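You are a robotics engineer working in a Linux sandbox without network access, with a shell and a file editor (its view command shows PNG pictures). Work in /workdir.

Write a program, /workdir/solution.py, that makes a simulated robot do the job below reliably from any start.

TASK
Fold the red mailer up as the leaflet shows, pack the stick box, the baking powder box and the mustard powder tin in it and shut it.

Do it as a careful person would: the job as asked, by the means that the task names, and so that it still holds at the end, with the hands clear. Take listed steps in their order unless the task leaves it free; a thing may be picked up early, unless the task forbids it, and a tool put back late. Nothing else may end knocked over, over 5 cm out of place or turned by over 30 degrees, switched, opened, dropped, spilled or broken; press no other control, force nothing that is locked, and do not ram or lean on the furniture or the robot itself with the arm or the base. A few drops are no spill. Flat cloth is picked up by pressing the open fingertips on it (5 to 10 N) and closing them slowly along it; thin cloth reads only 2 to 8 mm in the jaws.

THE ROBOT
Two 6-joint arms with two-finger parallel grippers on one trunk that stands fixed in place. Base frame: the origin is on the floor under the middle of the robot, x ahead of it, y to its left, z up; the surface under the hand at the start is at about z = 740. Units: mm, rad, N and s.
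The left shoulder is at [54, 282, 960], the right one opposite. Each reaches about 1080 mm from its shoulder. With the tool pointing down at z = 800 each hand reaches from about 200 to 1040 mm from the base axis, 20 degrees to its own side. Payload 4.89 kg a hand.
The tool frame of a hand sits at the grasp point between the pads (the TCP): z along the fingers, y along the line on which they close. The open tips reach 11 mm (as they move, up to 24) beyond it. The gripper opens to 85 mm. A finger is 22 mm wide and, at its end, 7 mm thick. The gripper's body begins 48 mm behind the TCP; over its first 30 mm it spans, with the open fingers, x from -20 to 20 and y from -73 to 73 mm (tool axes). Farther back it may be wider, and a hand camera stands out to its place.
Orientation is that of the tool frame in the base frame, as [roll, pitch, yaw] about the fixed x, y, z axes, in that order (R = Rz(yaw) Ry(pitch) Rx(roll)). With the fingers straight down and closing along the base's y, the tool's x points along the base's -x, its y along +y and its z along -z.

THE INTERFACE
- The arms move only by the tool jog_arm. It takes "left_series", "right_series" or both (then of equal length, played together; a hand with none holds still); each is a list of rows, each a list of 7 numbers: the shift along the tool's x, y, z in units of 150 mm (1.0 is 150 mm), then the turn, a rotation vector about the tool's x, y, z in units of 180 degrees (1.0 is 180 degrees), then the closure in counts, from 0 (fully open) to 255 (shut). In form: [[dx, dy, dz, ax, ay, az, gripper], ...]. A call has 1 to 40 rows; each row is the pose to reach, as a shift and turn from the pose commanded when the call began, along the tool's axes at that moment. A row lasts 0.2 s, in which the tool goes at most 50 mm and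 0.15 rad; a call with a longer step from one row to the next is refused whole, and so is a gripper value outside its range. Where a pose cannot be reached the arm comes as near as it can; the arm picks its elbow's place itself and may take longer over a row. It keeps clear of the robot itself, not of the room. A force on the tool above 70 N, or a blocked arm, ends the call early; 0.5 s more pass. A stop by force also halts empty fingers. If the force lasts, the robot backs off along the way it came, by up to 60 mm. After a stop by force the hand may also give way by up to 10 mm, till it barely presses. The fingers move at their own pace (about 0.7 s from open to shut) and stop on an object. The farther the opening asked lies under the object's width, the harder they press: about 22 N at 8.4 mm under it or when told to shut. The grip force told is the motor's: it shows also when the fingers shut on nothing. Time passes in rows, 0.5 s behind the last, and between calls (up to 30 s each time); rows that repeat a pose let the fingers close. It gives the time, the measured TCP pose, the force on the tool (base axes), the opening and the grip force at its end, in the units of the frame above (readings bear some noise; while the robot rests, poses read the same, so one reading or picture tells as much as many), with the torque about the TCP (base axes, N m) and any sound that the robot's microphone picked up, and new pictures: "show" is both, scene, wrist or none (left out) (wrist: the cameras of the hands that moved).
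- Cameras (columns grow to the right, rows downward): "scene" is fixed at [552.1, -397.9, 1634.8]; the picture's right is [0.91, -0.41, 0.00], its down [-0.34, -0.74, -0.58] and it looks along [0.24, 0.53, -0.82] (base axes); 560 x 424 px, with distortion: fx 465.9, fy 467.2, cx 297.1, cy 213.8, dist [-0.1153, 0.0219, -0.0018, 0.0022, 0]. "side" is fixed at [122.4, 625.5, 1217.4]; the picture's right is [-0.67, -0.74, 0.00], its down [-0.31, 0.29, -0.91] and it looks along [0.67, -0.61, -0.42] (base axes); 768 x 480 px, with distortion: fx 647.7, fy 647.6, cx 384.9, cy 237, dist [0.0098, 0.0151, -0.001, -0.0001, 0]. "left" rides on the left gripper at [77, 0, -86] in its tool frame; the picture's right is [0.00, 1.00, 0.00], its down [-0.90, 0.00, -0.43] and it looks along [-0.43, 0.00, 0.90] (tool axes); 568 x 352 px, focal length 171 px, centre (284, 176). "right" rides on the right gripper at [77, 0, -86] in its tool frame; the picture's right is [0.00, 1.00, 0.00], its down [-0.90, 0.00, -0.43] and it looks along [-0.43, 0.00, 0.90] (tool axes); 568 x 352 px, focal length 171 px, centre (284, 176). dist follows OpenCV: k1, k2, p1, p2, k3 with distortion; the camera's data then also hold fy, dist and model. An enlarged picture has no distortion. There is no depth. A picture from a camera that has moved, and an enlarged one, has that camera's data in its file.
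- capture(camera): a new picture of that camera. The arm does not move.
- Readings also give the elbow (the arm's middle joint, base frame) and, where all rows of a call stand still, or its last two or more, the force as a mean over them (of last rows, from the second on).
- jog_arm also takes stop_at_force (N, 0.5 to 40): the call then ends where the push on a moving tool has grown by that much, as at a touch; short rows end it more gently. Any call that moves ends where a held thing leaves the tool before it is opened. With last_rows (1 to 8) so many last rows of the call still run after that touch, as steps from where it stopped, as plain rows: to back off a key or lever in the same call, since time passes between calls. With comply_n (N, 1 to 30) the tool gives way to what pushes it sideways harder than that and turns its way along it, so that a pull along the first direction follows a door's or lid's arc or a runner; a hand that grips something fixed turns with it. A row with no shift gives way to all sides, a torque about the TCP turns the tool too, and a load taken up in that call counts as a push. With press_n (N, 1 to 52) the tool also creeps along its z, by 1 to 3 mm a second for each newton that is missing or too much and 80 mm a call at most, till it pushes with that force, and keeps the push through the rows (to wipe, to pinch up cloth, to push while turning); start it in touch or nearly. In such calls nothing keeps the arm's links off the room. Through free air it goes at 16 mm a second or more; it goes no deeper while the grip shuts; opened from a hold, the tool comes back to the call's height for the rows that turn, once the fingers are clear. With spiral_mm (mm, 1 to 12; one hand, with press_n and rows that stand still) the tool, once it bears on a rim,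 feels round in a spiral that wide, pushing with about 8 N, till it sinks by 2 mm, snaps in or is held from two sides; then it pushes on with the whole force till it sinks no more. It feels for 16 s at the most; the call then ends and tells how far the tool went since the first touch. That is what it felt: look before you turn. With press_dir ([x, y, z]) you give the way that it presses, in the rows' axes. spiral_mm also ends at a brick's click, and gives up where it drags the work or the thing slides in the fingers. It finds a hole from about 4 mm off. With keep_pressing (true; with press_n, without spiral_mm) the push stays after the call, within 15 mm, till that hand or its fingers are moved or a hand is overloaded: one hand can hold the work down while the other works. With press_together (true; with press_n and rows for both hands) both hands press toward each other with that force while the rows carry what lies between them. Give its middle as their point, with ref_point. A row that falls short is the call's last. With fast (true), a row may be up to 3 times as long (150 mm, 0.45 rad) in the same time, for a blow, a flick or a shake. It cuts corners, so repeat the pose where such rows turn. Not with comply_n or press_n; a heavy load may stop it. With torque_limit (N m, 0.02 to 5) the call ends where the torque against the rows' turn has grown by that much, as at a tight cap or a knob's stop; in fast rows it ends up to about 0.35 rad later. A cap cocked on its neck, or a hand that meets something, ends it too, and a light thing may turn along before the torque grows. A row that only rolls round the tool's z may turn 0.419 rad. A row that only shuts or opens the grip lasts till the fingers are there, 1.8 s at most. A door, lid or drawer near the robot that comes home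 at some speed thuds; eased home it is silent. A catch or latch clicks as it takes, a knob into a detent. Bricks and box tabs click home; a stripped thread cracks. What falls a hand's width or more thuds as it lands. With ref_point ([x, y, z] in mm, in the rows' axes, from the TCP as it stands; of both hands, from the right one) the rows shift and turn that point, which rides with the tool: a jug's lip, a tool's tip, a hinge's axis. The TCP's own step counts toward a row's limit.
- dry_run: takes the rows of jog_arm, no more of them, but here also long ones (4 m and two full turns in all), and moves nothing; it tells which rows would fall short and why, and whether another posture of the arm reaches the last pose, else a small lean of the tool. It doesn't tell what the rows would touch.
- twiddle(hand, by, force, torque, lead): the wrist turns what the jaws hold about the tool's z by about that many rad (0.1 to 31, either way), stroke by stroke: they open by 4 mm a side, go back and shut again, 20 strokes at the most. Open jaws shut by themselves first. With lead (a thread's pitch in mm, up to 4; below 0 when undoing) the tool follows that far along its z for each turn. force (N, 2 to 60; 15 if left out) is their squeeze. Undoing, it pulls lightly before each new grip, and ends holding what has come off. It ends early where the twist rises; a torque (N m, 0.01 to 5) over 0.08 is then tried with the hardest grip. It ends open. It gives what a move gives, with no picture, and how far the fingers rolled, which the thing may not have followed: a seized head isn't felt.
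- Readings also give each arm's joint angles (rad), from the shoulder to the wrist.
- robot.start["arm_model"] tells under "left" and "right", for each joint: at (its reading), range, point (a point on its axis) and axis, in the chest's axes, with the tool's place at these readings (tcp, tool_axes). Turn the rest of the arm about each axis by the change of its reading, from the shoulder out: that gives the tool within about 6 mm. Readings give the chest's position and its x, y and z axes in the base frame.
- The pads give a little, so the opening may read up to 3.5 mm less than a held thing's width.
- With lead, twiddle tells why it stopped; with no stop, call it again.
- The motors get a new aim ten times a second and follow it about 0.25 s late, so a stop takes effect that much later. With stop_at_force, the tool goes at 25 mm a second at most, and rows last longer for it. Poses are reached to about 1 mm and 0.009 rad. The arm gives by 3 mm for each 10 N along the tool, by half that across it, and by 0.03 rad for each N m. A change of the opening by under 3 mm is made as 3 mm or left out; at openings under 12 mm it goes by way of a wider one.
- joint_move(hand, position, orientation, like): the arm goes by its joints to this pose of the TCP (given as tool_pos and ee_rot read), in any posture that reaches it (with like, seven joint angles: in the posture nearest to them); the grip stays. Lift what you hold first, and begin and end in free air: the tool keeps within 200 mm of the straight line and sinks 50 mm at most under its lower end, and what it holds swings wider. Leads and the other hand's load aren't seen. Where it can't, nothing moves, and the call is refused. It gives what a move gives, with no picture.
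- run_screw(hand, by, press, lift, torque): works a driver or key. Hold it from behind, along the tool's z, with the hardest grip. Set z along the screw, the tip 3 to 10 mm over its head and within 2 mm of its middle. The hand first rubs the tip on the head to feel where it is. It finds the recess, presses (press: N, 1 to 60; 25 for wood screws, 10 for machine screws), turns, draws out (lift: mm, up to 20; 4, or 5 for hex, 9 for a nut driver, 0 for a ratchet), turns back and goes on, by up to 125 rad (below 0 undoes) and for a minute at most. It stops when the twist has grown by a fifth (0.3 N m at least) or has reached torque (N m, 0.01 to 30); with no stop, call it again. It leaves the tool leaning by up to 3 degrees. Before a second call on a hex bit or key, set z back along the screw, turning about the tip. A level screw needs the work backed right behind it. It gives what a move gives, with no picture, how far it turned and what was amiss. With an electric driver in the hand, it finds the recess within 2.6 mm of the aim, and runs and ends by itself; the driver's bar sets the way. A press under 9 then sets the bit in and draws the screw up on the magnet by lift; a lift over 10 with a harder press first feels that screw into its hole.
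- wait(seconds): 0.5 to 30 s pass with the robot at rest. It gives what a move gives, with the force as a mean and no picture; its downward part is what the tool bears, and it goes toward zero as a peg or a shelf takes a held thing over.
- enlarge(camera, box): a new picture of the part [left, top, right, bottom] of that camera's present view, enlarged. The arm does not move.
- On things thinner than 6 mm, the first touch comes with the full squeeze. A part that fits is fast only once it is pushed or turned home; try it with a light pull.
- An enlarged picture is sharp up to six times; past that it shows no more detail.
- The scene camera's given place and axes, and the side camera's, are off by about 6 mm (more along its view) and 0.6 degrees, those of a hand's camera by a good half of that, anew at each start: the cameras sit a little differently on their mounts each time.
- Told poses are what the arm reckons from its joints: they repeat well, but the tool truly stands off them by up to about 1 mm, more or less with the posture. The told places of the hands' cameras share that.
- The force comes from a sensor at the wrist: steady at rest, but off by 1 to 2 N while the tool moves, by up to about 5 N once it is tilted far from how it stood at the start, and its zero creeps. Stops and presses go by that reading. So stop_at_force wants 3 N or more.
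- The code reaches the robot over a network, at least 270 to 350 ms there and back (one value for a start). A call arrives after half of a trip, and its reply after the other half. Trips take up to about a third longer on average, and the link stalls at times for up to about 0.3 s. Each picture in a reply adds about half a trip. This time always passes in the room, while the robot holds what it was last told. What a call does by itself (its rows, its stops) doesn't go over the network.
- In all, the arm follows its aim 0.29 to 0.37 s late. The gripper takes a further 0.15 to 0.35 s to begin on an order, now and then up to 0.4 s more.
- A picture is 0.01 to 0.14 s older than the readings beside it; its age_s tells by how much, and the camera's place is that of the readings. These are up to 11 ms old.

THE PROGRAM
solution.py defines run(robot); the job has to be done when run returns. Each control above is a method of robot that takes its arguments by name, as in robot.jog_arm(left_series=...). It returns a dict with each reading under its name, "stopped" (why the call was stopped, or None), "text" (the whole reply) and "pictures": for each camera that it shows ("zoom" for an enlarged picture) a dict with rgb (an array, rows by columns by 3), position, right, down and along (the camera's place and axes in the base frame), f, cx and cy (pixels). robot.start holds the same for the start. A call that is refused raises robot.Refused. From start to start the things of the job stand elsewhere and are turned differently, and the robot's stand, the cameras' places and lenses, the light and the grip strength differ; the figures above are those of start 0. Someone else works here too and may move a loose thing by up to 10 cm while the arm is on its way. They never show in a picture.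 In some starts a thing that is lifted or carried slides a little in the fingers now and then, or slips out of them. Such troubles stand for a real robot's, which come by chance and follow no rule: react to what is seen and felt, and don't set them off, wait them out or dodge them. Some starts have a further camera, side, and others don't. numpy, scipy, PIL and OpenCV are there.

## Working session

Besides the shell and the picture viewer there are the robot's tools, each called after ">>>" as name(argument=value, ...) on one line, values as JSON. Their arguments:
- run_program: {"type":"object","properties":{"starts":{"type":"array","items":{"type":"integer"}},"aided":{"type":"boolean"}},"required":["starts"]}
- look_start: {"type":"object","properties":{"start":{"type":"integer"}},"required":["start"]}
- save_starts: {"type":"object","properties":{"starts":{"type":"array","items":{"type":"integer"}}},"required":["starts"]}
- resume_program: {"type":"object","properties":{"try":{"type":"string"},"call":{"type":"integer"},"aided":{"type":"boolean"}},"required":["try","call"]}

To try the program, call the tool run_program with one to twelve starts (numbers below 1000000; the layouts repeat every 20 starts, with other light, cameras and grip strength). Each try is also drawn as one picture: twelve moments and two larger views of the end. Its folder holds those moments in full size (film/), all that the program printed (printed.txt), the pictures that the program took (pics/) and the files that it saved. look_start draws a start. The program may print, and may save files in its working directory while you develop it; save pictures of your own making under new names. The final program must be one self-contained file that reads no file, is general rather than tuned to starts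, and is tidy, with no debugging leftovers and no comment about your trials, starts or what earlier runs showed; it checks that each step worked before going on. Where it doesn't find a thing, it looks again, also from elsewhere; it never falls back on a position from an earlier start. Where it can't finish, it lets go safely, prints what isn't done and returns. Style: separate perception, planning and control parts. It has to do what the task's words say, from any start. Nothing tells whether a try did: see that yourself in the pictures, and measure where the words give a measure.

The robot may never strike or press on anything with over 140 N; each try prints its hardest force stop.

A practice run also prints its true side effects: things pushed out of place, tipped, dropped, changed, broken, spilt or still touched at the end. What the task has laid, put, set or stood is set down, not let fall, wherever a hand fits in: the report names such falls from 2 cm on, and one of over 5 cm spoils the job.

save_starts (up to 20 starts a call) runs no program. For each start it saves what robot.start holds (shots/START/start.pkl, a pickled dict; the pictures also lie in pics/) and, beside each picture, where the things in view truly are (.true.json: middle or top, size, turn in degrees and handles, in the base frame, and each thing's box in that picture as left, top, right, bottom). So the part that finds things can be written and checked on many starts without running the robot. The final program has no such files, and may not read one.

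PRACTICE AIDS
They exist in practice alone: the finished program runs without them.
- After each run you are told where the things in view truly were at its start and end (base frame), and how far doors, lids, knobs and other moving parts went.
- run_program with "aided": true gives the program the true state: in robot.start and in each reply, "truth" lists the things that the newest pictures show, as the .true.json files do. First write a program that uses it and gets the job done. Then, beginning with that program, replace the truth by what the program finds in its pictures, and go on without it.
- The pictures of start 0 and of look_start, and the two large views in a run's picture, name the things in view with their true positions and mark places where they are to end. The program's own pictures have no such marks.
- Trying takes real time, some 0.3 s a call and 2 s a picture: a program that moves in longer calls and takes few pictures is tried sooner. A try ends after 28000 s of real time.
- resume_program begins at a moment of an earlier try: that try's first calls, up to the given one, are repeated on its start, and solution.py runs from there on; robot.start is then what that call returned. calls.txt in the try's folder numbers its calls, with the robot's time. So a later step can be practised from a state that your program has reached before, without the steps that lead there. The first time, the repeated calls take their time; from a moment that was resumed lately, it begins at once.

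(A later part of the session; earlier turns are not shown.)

```bash
cd /workdir && cat src/e_planning.py
```

```text
# ======================================================================================
# Planning
# ======================================================================================
# Poses on the mailer are planned in its frame and for its right side; mirrored() gives the left side's.

WING, FRONT_EAR, BACK_EAR, OUTER, TOP, INNER = ((name, 1) for name in ("wing", "front ear", "back ear", "outer", "top", "inner"))
WALLS_UP = {name: 90 for name in ("front", "back", FRONT_EAR, BACK_EAR, OUTER, TOP, INNER)}
DOWN = leaning(0, 0, -EX)


def sided(name, side):
    return name if isinstance(name, str) else (name[0], name[1] * side)


def fingertips_at(point, R, width=0):
    return Pose(point - tip_reach(width) * R[:, 2], R, width)


def standing(point, R, height, width=0):
    """The fingertips over a point, their lowest corner at this height."""
    return fingertips_at(vec(*point[:2], height - (tip_corners(width) @ R.T)[:, 2].min()), R, width)


def touching(name, angles, point, R):
    """The shut fingertips against the outside of a panel."""
    normal = -panel_axes(name, angles)[:, 2]
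    return fingertips_at(on_panel(name, angles, *point, 0) - normal * (tip_corners(0) @ R.T @ normal).min(), R)


def gaze(target, R, distance):
    """The pose in which the hand's camera has a target clear of the open fingers."""
    return Pose(target - R @ (distance * unit([-0.18, 0, 1]) + CAMERA_PLACE), R, MAX_OPENING)


def lookouts(frame, side):
    """Poses from which the arm on a side of the robot (+1: left) sees the whole mailer."""
    return [gaze(frame.point((0, 50, 30)) + 40 * side * EY, leaning(lean, 180 - side * towards, heading(180 - side * camera)), distance)
            for lean, towards, camera, distance in ((32, 65, 0, 350), (42, 30, -90, 350), (25, 80, 0, 420), (30, 0, 0, 380),
                                                    (45, 60, 0, 330), (15, 45, -45, 400))]


def thing_lookouts(arm, place):
    home = np.degrees(np.arctan2(*(arm.foot - place)[1::-1]))
    return [gaze(place, leaning(lean, home + towards, heading(home + camera)), 240)
            for lean, towards, camera in ((0, 0, 0), (30, 0, 0), (30, 60, 60), (30, -60, -60), (20, 0, 90), (20, 0, -90), (45, 0, 0))]


def calibration_poses(arm, table, frame):
    """Looks at the blank with the hand leaning and turned in many ways, and from near and far."""
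    side, middle = -arm.inward, frame.point((0, 60, 0))
    poses = [gaze(middle + vec(*offset, 0), leaning(lean, 180 - side * towards, heading(180 - side * camera)), distance)
             for offset, lean, towards, camera, distance in (
                 ((0, 0), 5, 0, 90, 380), ((-40, 60 * side), 35, 0, 90, 260), ((0, 0), 30, 90, 0, 360), ((-60, 0), 0, 0, 0, 220),
                 ((0, 0), 30, 0, 0, 400), ((0, 0), 35, 0, -90, 340), ((-40, 60 * side), 10, 0, -90, 240))]
    return [pose for pose in poses if min(arm.margin(pose), room(arm.balls(pose), table)) > 10]


def around(points, by):
    return np.vstack([points + by * vec(x, y, 0) for x, y in product((1, -1), repeat=2)])


def apart(a, b):
    """How far two frames lie apart, at the size of the blank."""
    return np.linalg.norm(a.origin - b.origin) + 150 * abs(wrap(a.yaw - b.yaw))


# A flat flap is pried up by friction on its cut edge, while the other hand presses on the anchor.
Flap = namedtuple("Flap", "name edge push lift most rest anchor press")
FRONT_FLAP = Flap("front", (25, FRONT_END), 22, 26, 124, 61, (15, 15), 45)
WING_FLAP = Flap(WING, (WING_END, 189), 14, 22, 105, 54, (30, 190), 40)
INNER_FLAP = Flap(INNER, (INNER_END, -10), 10, 22, 145, 72, (-18, 0), 40)


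def flap_angles(flap, angle):
    return {TOP: min(angle / 2, 12), INNER: angle - min(angle / 2, 12)} if flap.name == INNER else {flap.name: angle}


def flap_point(flap, radius):
    """The point of a flap that lies in line with its edge point, this far from the crease."""
    panel, edge = PANELS[flap.name], vec(*flap.edge, 0)
    return (edge + (radius - (edge - (*panel.hinge, 0)) @ panel.outward) * panel.outward)[:2]


def prying(flap, camera):
    """Ways of the upright, shut fingers: up with the flat edge and off it; then under the raised edge, over and away."""
    outward = PANELS[flap.name].outward
    R = axes(-EZ, camera * outward)

    def beside(angle, sink, out=0):
        edge = on_panel(flap.name, flap_angles(flap, angle), *flap.edge, 0)
        return fingertips_at(edge + (11 + out) * outward - min(sink, max(edge[2] - 1.5, 0)) * EZ, R)

    up = [beside(0, 0, 5), beside(30, 1), beside(40, 2), beside(50, 4), beside(50, -3, 6), beside(25, -24, 12)]
    under = [beside(0, -2, 5)] + [beside(angle, sink, -1.5) for angle, sink in ((18, 20), (26, 19), (36, 17), (50, 15), (65, 13), (80, 13))]
    over = [touching(flap.name, flap_angles(flap, angle), flap_point(flap, 50), R) for angle in np.linspace(92, flap.most, 4)]
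    off = [fingertips_at(vec(*flap_point(flap, 45), height) + 11 * outward, R) for height in (52, 110)]
    return up, under + over, over[-2::-1] + off


def handle_grip(flap, camera):
    """The way down onto a raised flap, from above, ending where it is pinched upright."""
    outward = PANELS[flap.name].outward
    R = axes(-EZ, camera * np.cross(EZ, outward))
    height = 66 if flap is FRONT_FLAP else 58
    return [Pose(vec(*flap_point(flap, out), height + up), R, width)
            for out, up, width in ((17, 45, MAX_OPENING), (17, -14, MAX_OPENING), (6, -10, 50), (0, -4, 10))]


def room(balls, table):
    """How far these balls keep from the leaflet, which leans back from the end of the usable top."""
    return (table.back + 20 + 0.5 * (balls[:, 2] - table.level) - balls[:, 0] - balls[:, 3]).min()


def plan_prying(arms, table, frame, flaps):
    """The flap, side, hand and hand postures with the most room for prying the blank as it lies."""
    best, most = None, 0
    for (flap, side), hand, camera in product(flaps, arms, (1, -1)):
        up, over, off = prying(flap, camera)
        poses = [frame.pose(mirrored(pose, side)) for pose in (up[0], over[-1], off[-1])]
        balls = np.vstack([arms[hand].balls(pose) for pose in poses])
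        ease = min(room(balls, table), *map(arms[hand].margin, poses))
        if ease < 0 or not table.holds(frame.point(vec(side * flap.anchor[0], flap.anchor[1], 0)), 20):
            continue
        bent = Mailer(frame, {sided(flap.name, side): flap.most})
        for lean, towards, turn in product((35, 45), range(0, 360, 20), (90, -90)):
            holding = standing(flap.anchor, leaning(lean, towards, heading(towards + turn)), 5)
            placed, arm = frame.pose(mirrored(holding, side)), arms[other(hand)]
            margin = min(arm.margin(placed), arm.margin(withdrawn(placed, 60)))
            if margin > 0:
                others = arm.balls(placed)
                high = others[others[:, 2] > table.level + 35]
                score = min(ease, margin, room(others, table), gap(balls, others) + 10, 45,
                            20 + 3 * (bent.distance(high[:, :3]) - high[:, 3]).min())
                score *= (1.5 if flap is FRONT_FLAP else 1) * (1.1 if camera > 0 else 1) * (1.15 if lean == 35 else 1)
                score *= 1 + min(gap(balls, others), 100) / 1000
                if score > most:
                    best, most = (flap, side, hand, camera, holding.R), score
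    if best is None:
        raise Trouble("no flap can be reached with both hands")
    return best


def working_frame(table):
    """Where the mailer is folded: between the arms, the lid away from the robot and short of the leaflet."""
    return Frame((min(max(590, table.front + 90), table.back - 300), 0, table.level), -np.pi / 2)


def drag_turns(mailer, goal):
    shortest = wrap(goal.yaw - mailer.frame.yaw)
    return [shortest] + [shortest - 2 * np.pi * np.sign(shortest)] * bool(abs(shortest) > 2.4)


def drag_frames(mailer, goal, table, turn, pull):
    """Frames that lead the blank to the goal, turning it about its middle and keeping it off the leaflet."""
    middle, corners = vec(0, 45, 0), mailer.frame.local(mailer.corners())
    a, b, frames = mailer.frame.point(middle), goal.point(middle), []
    for t in np.linspace(0, 1, 4 + int(abs(turn) / 0.1)):
        R = rot(EZ * (mailer.frame.yaw + t * turn))
        place = a + t * (b - a) - pull * np.sin(np.pi * t) * EX
        farthest = place[0] + ((corners - middle) @ R[0]).max()
        place[0] -= max(0, farthest - max(table.back, mailer.corners()[:, 0].max() - 200 * t))
        frames.append(Frame(place - R @ middle, mailer.frame.yaw + t * turn))
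    return frames


def plan_drag(arms, table, mailer, goal, flap, side):
    """The hand, its camera's side and the frames that take the blank farthest towards the goal by a raised flap."""
    best, most = None, 0
    for hand, camera, turn, pull in product(arms, (1, -1), drag_turns(mailer, goal), (0, 50, 100)):
        arm, way = arms[hand], [mirrored(pose, side) for pose in handle_grip(flap, camera)]
        frames, margins, spin = drag_frames(mailer, goal, table, turn, pull), [], arm.spin(mailer.frame.pose(way[-1]))
        for frame in frames:
            pose = frame.pose(way[-1])
            margin = min(arm.margin(pose), arm.margin(frame.pose(way[0])), room(arm.balls(pose), table))
            if margin < 0 or abs(arm.spin(pose) - spin) > 1 or not table.holds(frame.point(vec(0, 45, 0)), 50):
                break
            spin = arm.spin(pose)
            margins.append(margin)
        if len(margins) > 1:
            score = 1000 * len(margins) / len(frames) + min(*margins, 60) - pull / 10 - 5 * abs(turn)
            if score > most:
                best, most = (hand, camera, frames[:len(margins)]), score
    if best is None:
        raise Trouble("the blank can't be drawn to the middle")
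    return best


def wing_grip(back, wing, radius=25, width=0):
    """The fingers astride the raised wing, by which the lid and the back wall are lifted."""
    angles = {"back": back, WING: wing}
    R = panel_axes(WING, angles) @ axes(-EX, FRONT)
    return fingertips_at(on_panel(WING, angles, WING_X + radius, 189, CARD / 2), R, width)


def pushing_back_wall(angle):
    keys = np.array([(20, 60, 5, 70, 190), (45, 60, 22, 70, 190), (70, 58, 32, 70, 190),
                     (90, 55, 38, 65, 185), (120, 40, 35, 40, 138), (150, 30, 25, 20, 135)])
    lean, towards, x, y = (np.interp(angle, keys[:, 0], column) for column in keys.T[1:])
    return touching("lid", {"back": angle}, (x, y), leaning(lean, towards, -EX))


def pushing_front_wall(angle):
    R = leaning(np.interp(angle, (40, 90, 150), (50, 30, 15)), -80, FRONT)
    return touching("front", {"front": angle}, (-30, -WALL_Y - np.interp(angle, (40, 90), (54, 50))), R)


def pushing_ear(ear, angle):
    y = 1 if ear == BACK_EAR else -1
    R = leaning(np.interp(angle, (60, 160), (50, 44)), np.interp(angle, (60, 160), (0, -22 if y > 0 else 10)), FRONT)
    point = EAR_X + np.interp(angle, (20, 70), (44, 37)), y * (WALL_Y + 13)
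    return touching(ear, {"front": 80, "back": 80, ear: angle}, point, R)


def side_angles(outer, total, top):
    """The side's three creases, from the outer wall's angle and the inner wall's angle to the table."""
    return {OUTER: outer, TOP: top, INNER: total - outer - top}


def inner_wall_grip(outer, total, radius=64, width=0):
    angles = side_angles(outer, total, 6)
    R = axes(-panel_axes(INNER, angles)[:, 0], FRONT)
    return Pose(on_panel(INNER, angles, INNER_X + radius, -8, CARD / 2), R, width)


def rolling(outer, total):
    """One finger behind the outer wall and the other on the inner wall, which it rolls over the ears."""
    angles = side_angles(outer, total, np.interp(total, (240, 270), (11, 60)))
    a, b = on_panel(OUTER, angles, OUTER_X + 52, 5, 0), on_panel(INNER, angles, INNER_X + 42, 5, 0)
    a[2] = min(a[2], b[2])
    width, lean = np.linalg.norm(b - a), min(np.arctan2(b[2] - a[2], a[0] - b[0]), np.radians(62))
    R = axes(-vec(np.sin(lean), -np.tan(np.radians(24)), np.cos(lean)), FRONT)
    return fingertips_at(a + width / 2 * vec(-np.cos(lean), 0, np.sin(lean)) - 11 * R[:, 0], R, width)


def locking(height, width):
    """The fingers down over the doubled wall, so that the palm can press its tabs home."""
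    return standing((EAR_X, 12), rolling(90, 260).R, height, 12)._replace(width=width)


def on_ears(front, back):
    """The open fingertips on both ears of a side, with the front and back wall at these angles."""
    angles = {"front": front, "back": back, FRONT_EAR: 86, BACK_EAR: 86}
    a, b = on_panel(FRONT_EAR, angles, 139, -110.5, CARD / 2), on_panel(BACK_EAR, angles, 129, 116, CARD / 2)
    return fingertips_at((a + b) / 2, leaning(14, -45, EX), min(b[1] - a[1] - 5, MAX_OPENING))


def wall_grip(width):
    return standing((EAR_X, -18), leaning(25, -90, FRONT), 46, 10)._replace(width=width)


def pushing_wing(angle):
    towards = np.interp(angle, (0, 90, 170), (15, -20, -55))
    return touching(WING, {**WALLS_UP, WING: angle}, (137, 185), leaning(50, towards, heading(towards - 90)))


def tuck_grip(lid, tuck, radius=62, width=0):
    angles = {**WALLS_UP, "lid": lid, "tuck": tuck}
    return Pose(on_panel("tuck", angles, 10, TUCK_Y + radius, CARD / 2), axes(-panel_axes("tuck", angles)[:, 1], EX), width)


def lowering_lid(lid, tuck, radius):
    """One fingertip on the tuck flap, this far from its crease, and the other behind the lid."""
    angles = {**WALLS_UP, "lid": lid, "tuck": tuck}
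    lean = max(lid + tuck / 2 - 90, -5)
    R = leaning(lean, -90, EX)
    across, normal = np.cross(EX, R[:, 2]) * -1, -panel_axes("lid", angles)[:, 2]
    tip = on_panel("tuck", angles, 0, TUCK_Y + radius, 0)
    width = np.clip((tip - on_panel("lid", angles, 0, TUCK_Y, 0)) @ normal / (across @ normal), 30, 80)
    return fingertips_at(tip - across * (width / 2 + np.clip(0.45 * (90 - lid - tuck + lean), 0, 4.5)), R, width)


def tucking(lid, tuck, on_tuck, on_lid):
    """The fingertips on the tuck flap and on the lid, these distances from the crease between them."""
    angles = {**WALLS_UP, "lid": lid, "tuck": tuck}
    a, b = on_panel("lid", angles, 0, TUCK_Y - on_lid, 0), on_panel("tuck", angles, 0, TUCK_Y + on_tuck, 0)
    return fingertips_at((a + b) / 2, axes(np.cross(EX, b - a), EX), np.linalg.norm(b - a))


def pressing_lid(lid, width):
    """The rear fingertip on the lid and the other in front of the box."""
    R = leaning(12, -90, EX)
    return fingertips_at(on_panel("lid", {**WALLS_UP, "lid": lid}, 0, TUCK_Y - 40, 0) - np.cross(EX, R[:, 2]) * width / 2, R, width)




# Each thing is gripped with the camera towards `turn` from its length and the wrist leaning away from the camera.
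# It is set down with the tool axes R where the open fingers fit in, and then pushed to its place.
Packing = namedtuple("Packing", "thing turn lean spot R push")
Push = namedtuple("Push", "R width way start gap goal")  # the fingertips keep `gap` behind the thing's middle
PACKINGS = (Packing(STICK_BOX, 180, 12, (5, -1), leaning(12, 0, -EX), Push(leaning(8, 90, FRONT), 50, EY, -35, 29, 34)),
            Packing(POWDER_BOX, 270, 0, (5, -19), leaning(0, 0, FRONT), Push(leaning(0, 0, FRONT), 0, EX, -47, 46, 42)),
            Packing(TIN, 0, 0, (-35, -19), leaning(8, 0, FRONT), None))
OVERHEAD = Pose(vec(0, 37, 220), leaning(0, 0, FRONT), MAX_OPENING)


def thing_grip(thing, frame, turn, lean, height):
    """The fingers shut on two sides of a thing, their lowest corner this high over its foot."""
    span = thing.length if turn % 180 == 90 else thing.width
    return frame.pose(standing((0, 0), leaning(lean, turn + 180, heading(turn)), height, span))


def opened(grip, by=26):
    width = min(grip.width + by, MAX_OPENING)
    return withdrawn(grip, tip_reach(width) - tip_reach(grip.width), width)


def grip_ease(arm, table, mailer, others, grip):
    """The least room that a grip and the way down to it leave, in reach and to all that stands around."""
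    balls, above = gripper_balls(opened(grip)), shifted(grip, 50 * EZ)
    around = [(thing_distance(thing, frame, balls[:, :3]) - balls[:, 3]).min() for thing, frame in others.items()]
    around.append((mailer.distance(balls[:, :3]) - balls[:, 3]).min())
    return min(arm.margin(grip), arm.margin(above), room(arm.balls(grip), table), 10 + 4 * min(around), 60)


def plan_packing_grip(arm, table, mailer, others, packing, frame):
    """The easiest grip from which a thing can be packed, or None."""
    turns = range(0, 360, 30) if packing.thing is TIN else (packing.turn, packing.turn + 180)
    grips = [thing_grip(packing.thing, frame, turn, packing.lean, 8) for turn in turns]
    grip = max(grips, key=lambda grip: grip_ease(arm, table, mailer, others, grip) - 3 * abs(arm.spin(grip)))
    return grip if grip_ease(arm, table, mailer, others, grip) > 0 else None


def working_span(mailer, goal, table):
    """From where to where across the table the blank sweeps on its way to the goal, and the hands work there."""
    ys = [Mailer(frame).corners()[:, 1] for turn in drag_turns(mailer, goal) for frame in drag_frames(mailer, goal, table, turn, 0)]
    return min(np.min(ys) - 30, -300), max(np.max(ys) + 30, 300)


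def intrusion(thing, frame, span):
    ys = thing_corners(thing, frame)[:, 1]
    return max(0, min(ys.max() - span[0], span[1] - ys.min()))


def plan_parking(arm, table, mailer, others, thing, frame, span):
    """The grip on a thing, a near spot outside the span that leaves room for the fingers, and the grip there."""
    grid = product(np.arange(table.front + 70, min(table.back - 60, 800), 20), np.arange(table.right + 55, table.left - 55, 10))
    spots = [Frame((x, y, table.level), 0) for x, y in grid if y * arm.inward < 0]
    spots = [spot for spot in spots if all(thing_distance(name, at, spot.origin) > thing.length / 2 + 45 for name, at in others.items())]
    spots.sort(key=lambda spot: np.linalg.norm(spot.origin - frame.origin) + 20 * intrusion(thing, spot, span))
    turns = range(0, 360, 30 if thing is TIN else 90 if thing.length < MAX_OPENING else 180)
    for spot, lean in product(spots[:20], (0, 15, 30, 40)):
        def best(frame, turns):
            grips = {turn: thing_grip(thing, frame, turn, lean, 4) for turn in turns}
            return max((grip_ease(arm, table, mailer, others, grip) - 3 * abs(arm.spin(grip)) - grip.width / 5, turn, grip)
                       for turn, grip in grips.items())
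        ease, turn, take = best(frame, turns)
        if ease > -10 and grip_ease(arm, table, mailer, others, take) > 5:
            put = best(spot, turns if thing is TIN else (turn, turn + 180))[2]
            if grip_ease(arm, table, mailer, others, put) > 0:
                return take, spot, put
    raise Trouble(f"the {thing.name} can't be moved aside")


def pushing_thing(push, place, along, height=9):
    """The pushing fingertips in line with a thing at this place in the box, this far along the way of the push."""
    return standing(place + (along - place @ push.way) * push.way, push.R, height, push.width)


def fits_in(thing, frame):
    """Whether a thing at this place in the mailer's frame leaves room for the wings and the tuck flap."""
    return bool(np.all((thing_corners(thing, frame) > (-85, -52, -5)) & (thing_corners(thing, frame) < (85, 60, 32))))
```

```bash
cd /workdir && cat src/f_control.py
```

```text
# ======================================================================================
# Control
# ======================================================================================

class Hands:
    """Moves the two hands along poses given in the base frame, and takes their pictures."""

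    def __init__(self, robot):
        self.robot, self.readings = robot, dict(robot.start)
        self.arms = {hand: Arm(model, robot.start["chest position"]) for hand, model in robot.start["arm_model"].items()}
        self.aim = {hand: self.measured(hand)._replace(width=min(self.opening(hand), MAX_OPENING)) for hand in self.arms}
        self.clicks = 0
        self.readings.update(size=robot.start["pictures"]["left"]["rgb"].shape[:2], f=robot.start["pictures"]["left"]["f"])

    def measured(self, hand):
        R = Rotation.from_euler("xyz", self.readings[hand + "_ee_rot"]).as_matrix()
        return Pose(vec(*self.readings[hand + "_tool_pos"]), R)

    def force(self, hand):
        return vec(*self.readings[hand + "_wrist_force"])

    def opening(self, hand):
        return self.readings[hand + "_gripper_width"]

    def sync(self, hand, share=1.0):
        """Go on from where the hand really is, or from so far towards it."""
        aim, real = self.aim[hand], self.measured(hand)
        self.aim[hand] = Pose(aim.p + share * (real.p - aim.p), aim.R @ rot(share * rotvec(aim.R.T @ real.R)), aim.width)

    def rows(self, paths, step, turn):
        """The paths cut into rows that are short enough, with the opening changing evenly on the way."""
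        last, rows = {hand: self.aim[hand] for hand in paths}, []
        for poses in zip(*paths.values()):
            ends = {hand: pose if pose.width is not None else pose._replace(width=last[hand].width)
                    for hand, pose in zip(paths, poses)}
            turns = {hand: rotvec(last[hand].R.T @ ends[hand].R) for hand in paths}
            count = int(np.ceil(max(max(np.linalg.norm(ends[hand].p - last[hand].p) / step,
                                        np.linalg.norm(turns[hand]) / turn, 1) for hand in paths) - 1e-6))
            for t in np.arange(1, count + 1) / count:
                rows.append({hand: Pose(a.p + t * (ends[hand].p - a.p), a.R @ rot(t * turns[hand]),
                                        a.width + t * (ends[hand].width - a.width)) for hand, a in last.items()})
            last = ends
        return rows

    def _distance(self, row):
        return max(np.linalg.norm(pose.p - self.aim[hand].p) + 200 * np.linalg.norm(rotvec(pose.R.T @ self.aim[hand].R))
                   + abs(pose.width - self.opening(hand)) / 4 for hand, pose in row.items())

    def follow(self, paths, step=40, turn=0.14, **options):
        """Play paths ({hand: poses}) together. Tells whether a touch that was asked for ended them."""
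        rows, interruptions = self.rows(paths, step, turn), 0
        while rows:
            batch = rows[:40]
            while any(np.linalg.norm(rotvec(self.aim[hand].R.T @ row[hand].R)) > 2.8 for row in batch for hand in row):
                batch = batch[:-1]
            series = {}
            for hand in paths:
                start = self.aim[hand]
                series[hand + "_series"] = [[*map(float, (row[hand].p - start.p) @ start.R / 150),
                                             *map(float, rotvec(start.R.T @ row[hand].R) / np.pi),
                                             int(round(np.clip(255 - 3 * row[hand].width, 0, 255)))] for row in batch]
            reply = self.robot.jog_arm(**series, **options)
            self.readings.update(reply)
            self.clicks += sum(line.count("click") for line in reply["text"].splitlines() if line.startswith("heard"))
            self.aim.update(batch[-1])
            rows, stop, short = rows[len(batch):], reply["stopped"], "short by" in reply["text"]
            if stop or short or "press_n" in options:
                for hand in paths:
                    self.sync(hand)
            if stop and "left the tool" in stop and interruptions < 4:
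                # Card that springs off the fingers ends a call like a thing that is lost: go on from here.
                interruptions += 1
                reached = min(range(len(batch)), key=lambda i: self._distance(batch[i]))
                for hand in paths:
                    self.aim[hand] = self.aim[hand]._replace(width=batch[reached][hand].width)
                rest = batch[min(reached + 1, len(batch) - 1):] + rows
                rows = self.rows({hand: [row[hand] for row in rest] for hand in paths}, step, turn)
            elif stop and "as was asked" in stop:
                return True
            elif stop:
                raise Trouble(stop)
            elif short and self._distance({hand: pose._replace(width=self.opening(hand)) for hand, pose in batch[-1].items()}) > 15:
                raise Trouble("a pose is out of reach")
        return False

    def move(self, hand, *poses, **options):
        return self.follow({hand: poses}, **options)

    def set_opening(self, hand, width):
        self.move(hand, *[self.aim[hand]._replace(width=width)] * 2)

    def press(self, hand, newtons, direction=-EZ, rows=4, width=None, by=np.zeros(3), **options):
        pose = shifted(self.aim[hand], by, width)
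        self.move(hand, *[pose] * rows, press_n=newtons, press_dir=list(map(float, unit(direction) @ pose.R)), **options)

    def route(self, hand, goal, height=0):
        """Poses that lead up to a height, across with the last joint staying in its range, and down to the goal."""
        arm, start = self.arms[hand], self.aim[hand]
        a, b = (Pose(vec(*pose.p[:2], max(pose.p[2], height)), pose.R) for pose in (start, goal))
        across = []
        for t in np.linspace(0, 1, 9)[1:]:
            p, z = a.p + t * (b.p - a.p), unit((1 - t) * a.R[:, 2] + t * b.R[:, 2])
            width = None if goal.width is None else start.width + min(1, 2 * t) * (goal.width - start.width)
            across.append(Pose(p, arm.with_spin(p, z, (1 - t) * arm.spin(a) + t * arm.spin(b)), width))
        return [a] + across + [goal]

    def fly_both(self, goals, height=0):
        self.follow({hand: self.route(hand, goal, height) for hand, goal in goals.items()}, step=45)

    def picture(self, hand, points=None):
        """A picture from a hand's camera, of all that it sees or enlarged to what holds these points."""
        pose = self.measured(hand)
        height, width = self.readings["size"]
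        box = np.array([0, 0, width, height], float)
        if points is not None:
            seen = ((points - pose.p) @ pose.R - CAMERA_PLACE) @ CAMERA_AXES.T
            pixels = self.readings["f"] * seen[:, :2] / np.maximum(seen[:, 2:], 30) + box[2:] / 2
            low, high = np.clip(pixels.min(0), 0, box[2:]), np.clip(pixels.max(0), 0, box[2:])
            half = box[2:] / 2 * np.clip(((high - low + 16) / box[2:]).max(), 0.2, 1)
            middle = np.clip((low + high) / 2, half, box[2:] - half)
            box = np.r_[middle - half, middle + half]
        return self.robot.enlarge(camera=hand, box=[int(v) for v in box])["pictures"]["zoom"], pose




Hold = namedtuple("Hold", "name width lift back")  # what a hand holds, and the opening and way by which it lets go


class Bench:
    """What is known of the table, the mailer and the things, and the hands' ways of looking at and handling them."""

    def __init__(self, robot):
        self.hands = Hands(robot)
        self.arms = self.hands.arms
        self.white = {hand: table_white(robot.start["pictures"][hand], TABLE_LEVEL) for hand in self.arms}
        self.errors = {hand: np.zeros(6) for hand in self.arms}
        self.table = self.mailer = None
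        self.things = {}
        self.holds = {}

    def angle(self, name, side=1):
        return self.mailer.angles[sided(name, side)]

    def expect(self, angles, side=1):
        self.mailer = self.mailer.folded({sided(name, side): angle for name, angle in angles.items()})

    def placed(self, pose, side=1):
        return self.mailer.frame.pose(mirrored(pose, side))

    def others(self, thing):
        return {name: frame for name, frame in self.things.items() if name is not thing}

    # ---- moving

    def clearances(self, hand, pose):
        """The room to the card, to things on the table, to the leaflet, to the other arm and to the arm's limits."""
        balls = self.arms[hand].balls(pose)
        others = self.arms[other(hand)].balls(self.hands.aim[other(hand)])
        return vec((self.mailer.distance(balls[:, :3]) - balls[:, 3]).min(),
                   (balls[:, 2] - balls[:, 3]).min() - TABLE_LEVEL - THING_HEIGHT,
                   room(balls, self.table), gap(balls, others), self.arms[hand].margin(pose))

    def travel(self, hand, goal):
        """Go to a pose by the lowest route that is clear."""
        ends = self.hands.aim[hand], goal._replace(width=self.hands.aim[hand].width if goal.width is None else goal.width)
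        at_ends = [self.clearances(hand, end) for end in ends]

        def spare(pose):
            wanted = [free + 0.25 * np.linalg.norm(pose.p - end.p) for end, free in zip(ends, at_ends)]
            return (self.clearances(hand, pose) - np.minimum(np.minimum(*wanted), 20)).min() + 4

        best, most = None, -np.inf
        for height in (0, 70, 120, 170, 230, 290, 350):
            route = self.hands.route(hand, ends[1], TABLE_LEVEL + height)
            least = min(spare(row[hand]) for row in self.hands.rows({hand: route}, 20, 0.2))
            if least > most:
                best, most = route, least
            if least >= 0:
                break
        self.hands.move(hand, *best, step=45)
        self.hands.sync(hand, 0.5)

    def rest(self, hand):
        self.release(hand)
        self.travel(hand, Pose(vec(450, -480 * self.arms[hand].inward, TABLE_LEVEL + 340), DOWN))

    def work(self, side, poses, **options):
        """Move a side's hand along poses that are planned on the mailer."""
        return self.hands.move(HANDS[side], *[self.placed(pose, side) for pose in poses], **options)

    def reach(self, side, pose):
        self.travel(HANDS[side], self.placed(pose, side))

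    def draw_back(self, hand, by, width=None):
        if width is not None:
            self.hands.set_opening(hand, width)
        self.hands.move(hand, withdrawn(self.hands.aim[hand], by))

    # ---- looking

    def view(self, hand, points=None):
        view = View(hand, *self.hands.picture(hand, points), self.white[hand], self.errors[hand])
        view.hide(self.arms[other(hand)].balls(self.hands.aim[other(hand)]))
        return view

    def survey(self, offset=0):
        """Pictures of the whole table from high above."""
        views = []
        for x in (520 + offset, 740 + offset):
            self.hands.fly_both({hand: Pose(vec(x, -(260 + offset) * arm.inward, TABLE_LEVEL + 440), DOWN, MAX_OPENING)
                                 for hand, arm in self.arms.items()}, TABLE_LEVEL + 340)
            views += [self.view(hand) for hand in self.arms]
        return views

    def calibrate(self):
        """Find the cameras' mounting errors and the blank's place from pictures of it taken from all round."""
        views = []
        for hand, arm in self.arms.items():
            self.rest(other(hand))
            for pose in calibration_poses(arm, self.table, self.mailer.frame):
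                self.travel(hand, pose)
                views.append(self.view(hand, self.mailer.corners()))
        fit = fit_edges(views, self.mailer, self.mailer, np.r_[20, 20, 0, 5, np.zeros(len(HINGES))], self.errors,
                        (4, 4, 4, 0.5, 0.5, 0.5), (24, 14, 8, 4, 2.5, 2.5))
        if support(fit) < 0.75:
            raise Trouble("the pictures of the blank don't agree")
        self.mailer, self.errors = fit.mailer, fit.errors

    def look(self, hand, loose=(), wander=8):
        """Measure anew where the mailer lies and how its loose creases stand, from further places if need be."""
        poses = lookouts(self.mailer.frame, -self.arms[hand].inward)
        for pose in [pose for pose in poses if self.clearances(hand, pose).min() > 5]:
            self.travel(hand, pose)
            view = self.view(hand, around(self.mailer.corners(), 2 * wander))
            if self.locate(view, loose, wander):
                return
            wander = max(50, 2 * wander)
        raise Trouble("the mailer isn't to be made out")

    def locate(self, view, loose=(), wander=8):
        fit = locate_mailer(view, self.mailer, loose, self.errors, wander)
        good = support(fit) > 0.6 and mismatch(view, fit.mailer) < 0.05
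        if good:
            self.mailer = fit.mailer
        return good

    def glance(self, hand, thing, radius, level=TABLE_LEVEL):
        """Look for a thing near its last place from where the hand is. Tells whether it was seen."""
        last = self.things[thing].origin
        fits = find_thing(self.view(hand, around(last[None], radius + thing.length / 2)), thing, level)
        fits = [frame for overlap, frame in fits if overlap > 0.78 and np.linalg.norm(frame.origin - last) < radius]
        if fits:
            self.things[thing] = fits[0]
        return bool(fits)

    def hand_for(self, thing):
        return "left" if self.things[thing].origin[1] > 0 else "right"

    def sight(self, thing):
        """Look at a thing from near by, from further sides if need be. Tells whether it was seen."""
        hand = self.hand_for(thing)
        poses = [pose for pose in thing_lookouts(self.arms[hand], self.things[thing].origin) if self.clearances(hand, pose).min() > 10]
        for pose in poses[:4]:
            self.travel(hand, pose)
            if self.glance(hand, thing, 130):
                return True
        return False

    def search(self, thing, views=None):
        """Find a thing anywhere on the table."""
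        for offset in (0, -70, 70):
            for frame in candidates(views or self.survey(offset), thing, self.table)[:3]:
                self.things[thing] = frame
                if self.sight(thing):
                    return
            self.things.pop(thing, None)
            views = None
        raise Trouble(f"the {thing.name} isn't to be found")

    # ---- holding the mailer

    def holds_by(self, hand, name):
        return hand in self.holds and self.holds[hand].name == name

    def hold_down(self, hand, name, pose, newtons, back=60):
        """Press the card on the table with the shut fingertips. Tells whether the hold is a new one."""
        if self.holds_by(hand, name):
            return False
        self.release(hand)
        self.travel(hand, withdrawn(pose, back))
        self.hands.move(hand, pose)
        free = self.hands.force(hand)
        self.holds[hand] = Hold(name, None, 30, back)
        self.hands.press(hand, newtons, rows=8)
        strain = (self.hands.force(hand) - free) * (0.25, 0.25, 0)
        self.hands.press(hand, newtons, rows=5, by=strain, keep_pressing=True)
        return True

    def hold_wall(self, side, grip):
        """Pinch a finished side wall. Tells whether the hold is a new one."""
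        hand = HANDS[side]
        if self.holds_by(hand, "wall"):
            return False
        self.release(hand)
        self.reach(side, withdrawn(grip._replace(width=30), 60))
        self.holds[hand] = Hold("wall", 24, 0, 80)
        self.work(side, [grip._replace(width=30)], step=20)
        self.pinch(hand, "side wall", 6, 16)
        return True

    def pinch(self, hand, name, least, most):
        self.hands.set_opening(hand, 0)
        if not least <= self.hands.opening(hand) <= most:
            raise Trouble(f"the fingers missed the {name}")

    def release(self, hand):
        if hand in self.holds:
            hold = self.holds.pop(hand)
            if hold.width:
                self.hands.set_opening(hand, hold.width)
            if hold.lift:
                self.hands.move(hand, shifted(self.hands.aim[hand], hold.lift * EZ), step=15)
                self.hands.sync(hand)
            if hold.back:
                self.draw_back(hand, hold.back)

    def let_go(self, hand):
        """From wherever a step has ended: set down or let go what the hand holds, and take it up and away."""
        self.hands.sync(hand)
        if hand in self.holds and self.holds[hand].name in THINGS:
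            self.lower(hand, shifted(self.hands.aim[hand], -120 * EZ))
        elif hand not in self.holds and self.hands.aim[hand].width < 1 < self.hands.opening(hand):
            self.hands.set_opening(hand, min(self.hands.opening(hand) + 25, MAX_OPENING))
        self.release(hand)
        if self.hands.aim[hand].p[2] < TABLE_LEVEL + 240:
            self.draw_back(hand, 70)

    # ---- handling things

    def carries(self, hand, span):
        return abs(self.hands.opening(hand) - span) < 5

    def pick(self, thing, plan):
        """Take a thing by the grip that plan(hand) gives for where it is last seen, just before the fingers go down."""
        if thing not in self.things or not self.sight(thing):
            self.search(thing)
        for _ in range(4):
            hand, seen = self.hand_for(thing), self.things[thing]
            self.travel(hand, shifted(opened(plan(hand)), 50 * EZ))
            if not self.glance(hand, thing, 130) and not self.sight(thing):
                self.search(thing)
            if np.linalg.norm(self.things[thing].origin - seen.origin) < 4:
                break
        grip = plan(hand)
        self.travel(hand, shifted(opened(grip), 35 * EZ))
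        blocked = self.hands.move(hand, opened(grip), step=10, stop_at_force=6)
        if not blocked:
            self.hands.move(hand, grip._replace(width=0), grip._replace(width=0))
        if blocked or not self.carries(hand, grip.width):
            self.hands.set_opening(hand, opened(grip).width)
            self.hands.move(hand, shifted(self.hands.aim[hand], 60 * EZ))
            raise Trouble(f"the fingers missed the {thing.name}")
        self.holds[hand] = Hold(thing, grip.width + 5, 60, 0)
        return hand, grip

    def carry(self, hand, span, *poses):
        self.hands.move(hand, *[pose._replace(width=0) for pose in poses], step=30)
        if not self.carries(hand, span):
            thing = self.holds.pop(hand).name
            raise Trouble(f"the {thing.name} slipped out of the fingers")

    def lower(self, hand, pose):
        """Lower what the hand holds till it bears. Tells how far above the pose that is."""
        self.hands.move(hand, shifted(pose, -3 * EZ, 0), step=6, stop_at_force=4)
        return self.hands.aim[hand].p[2] - pose.p[2]
```

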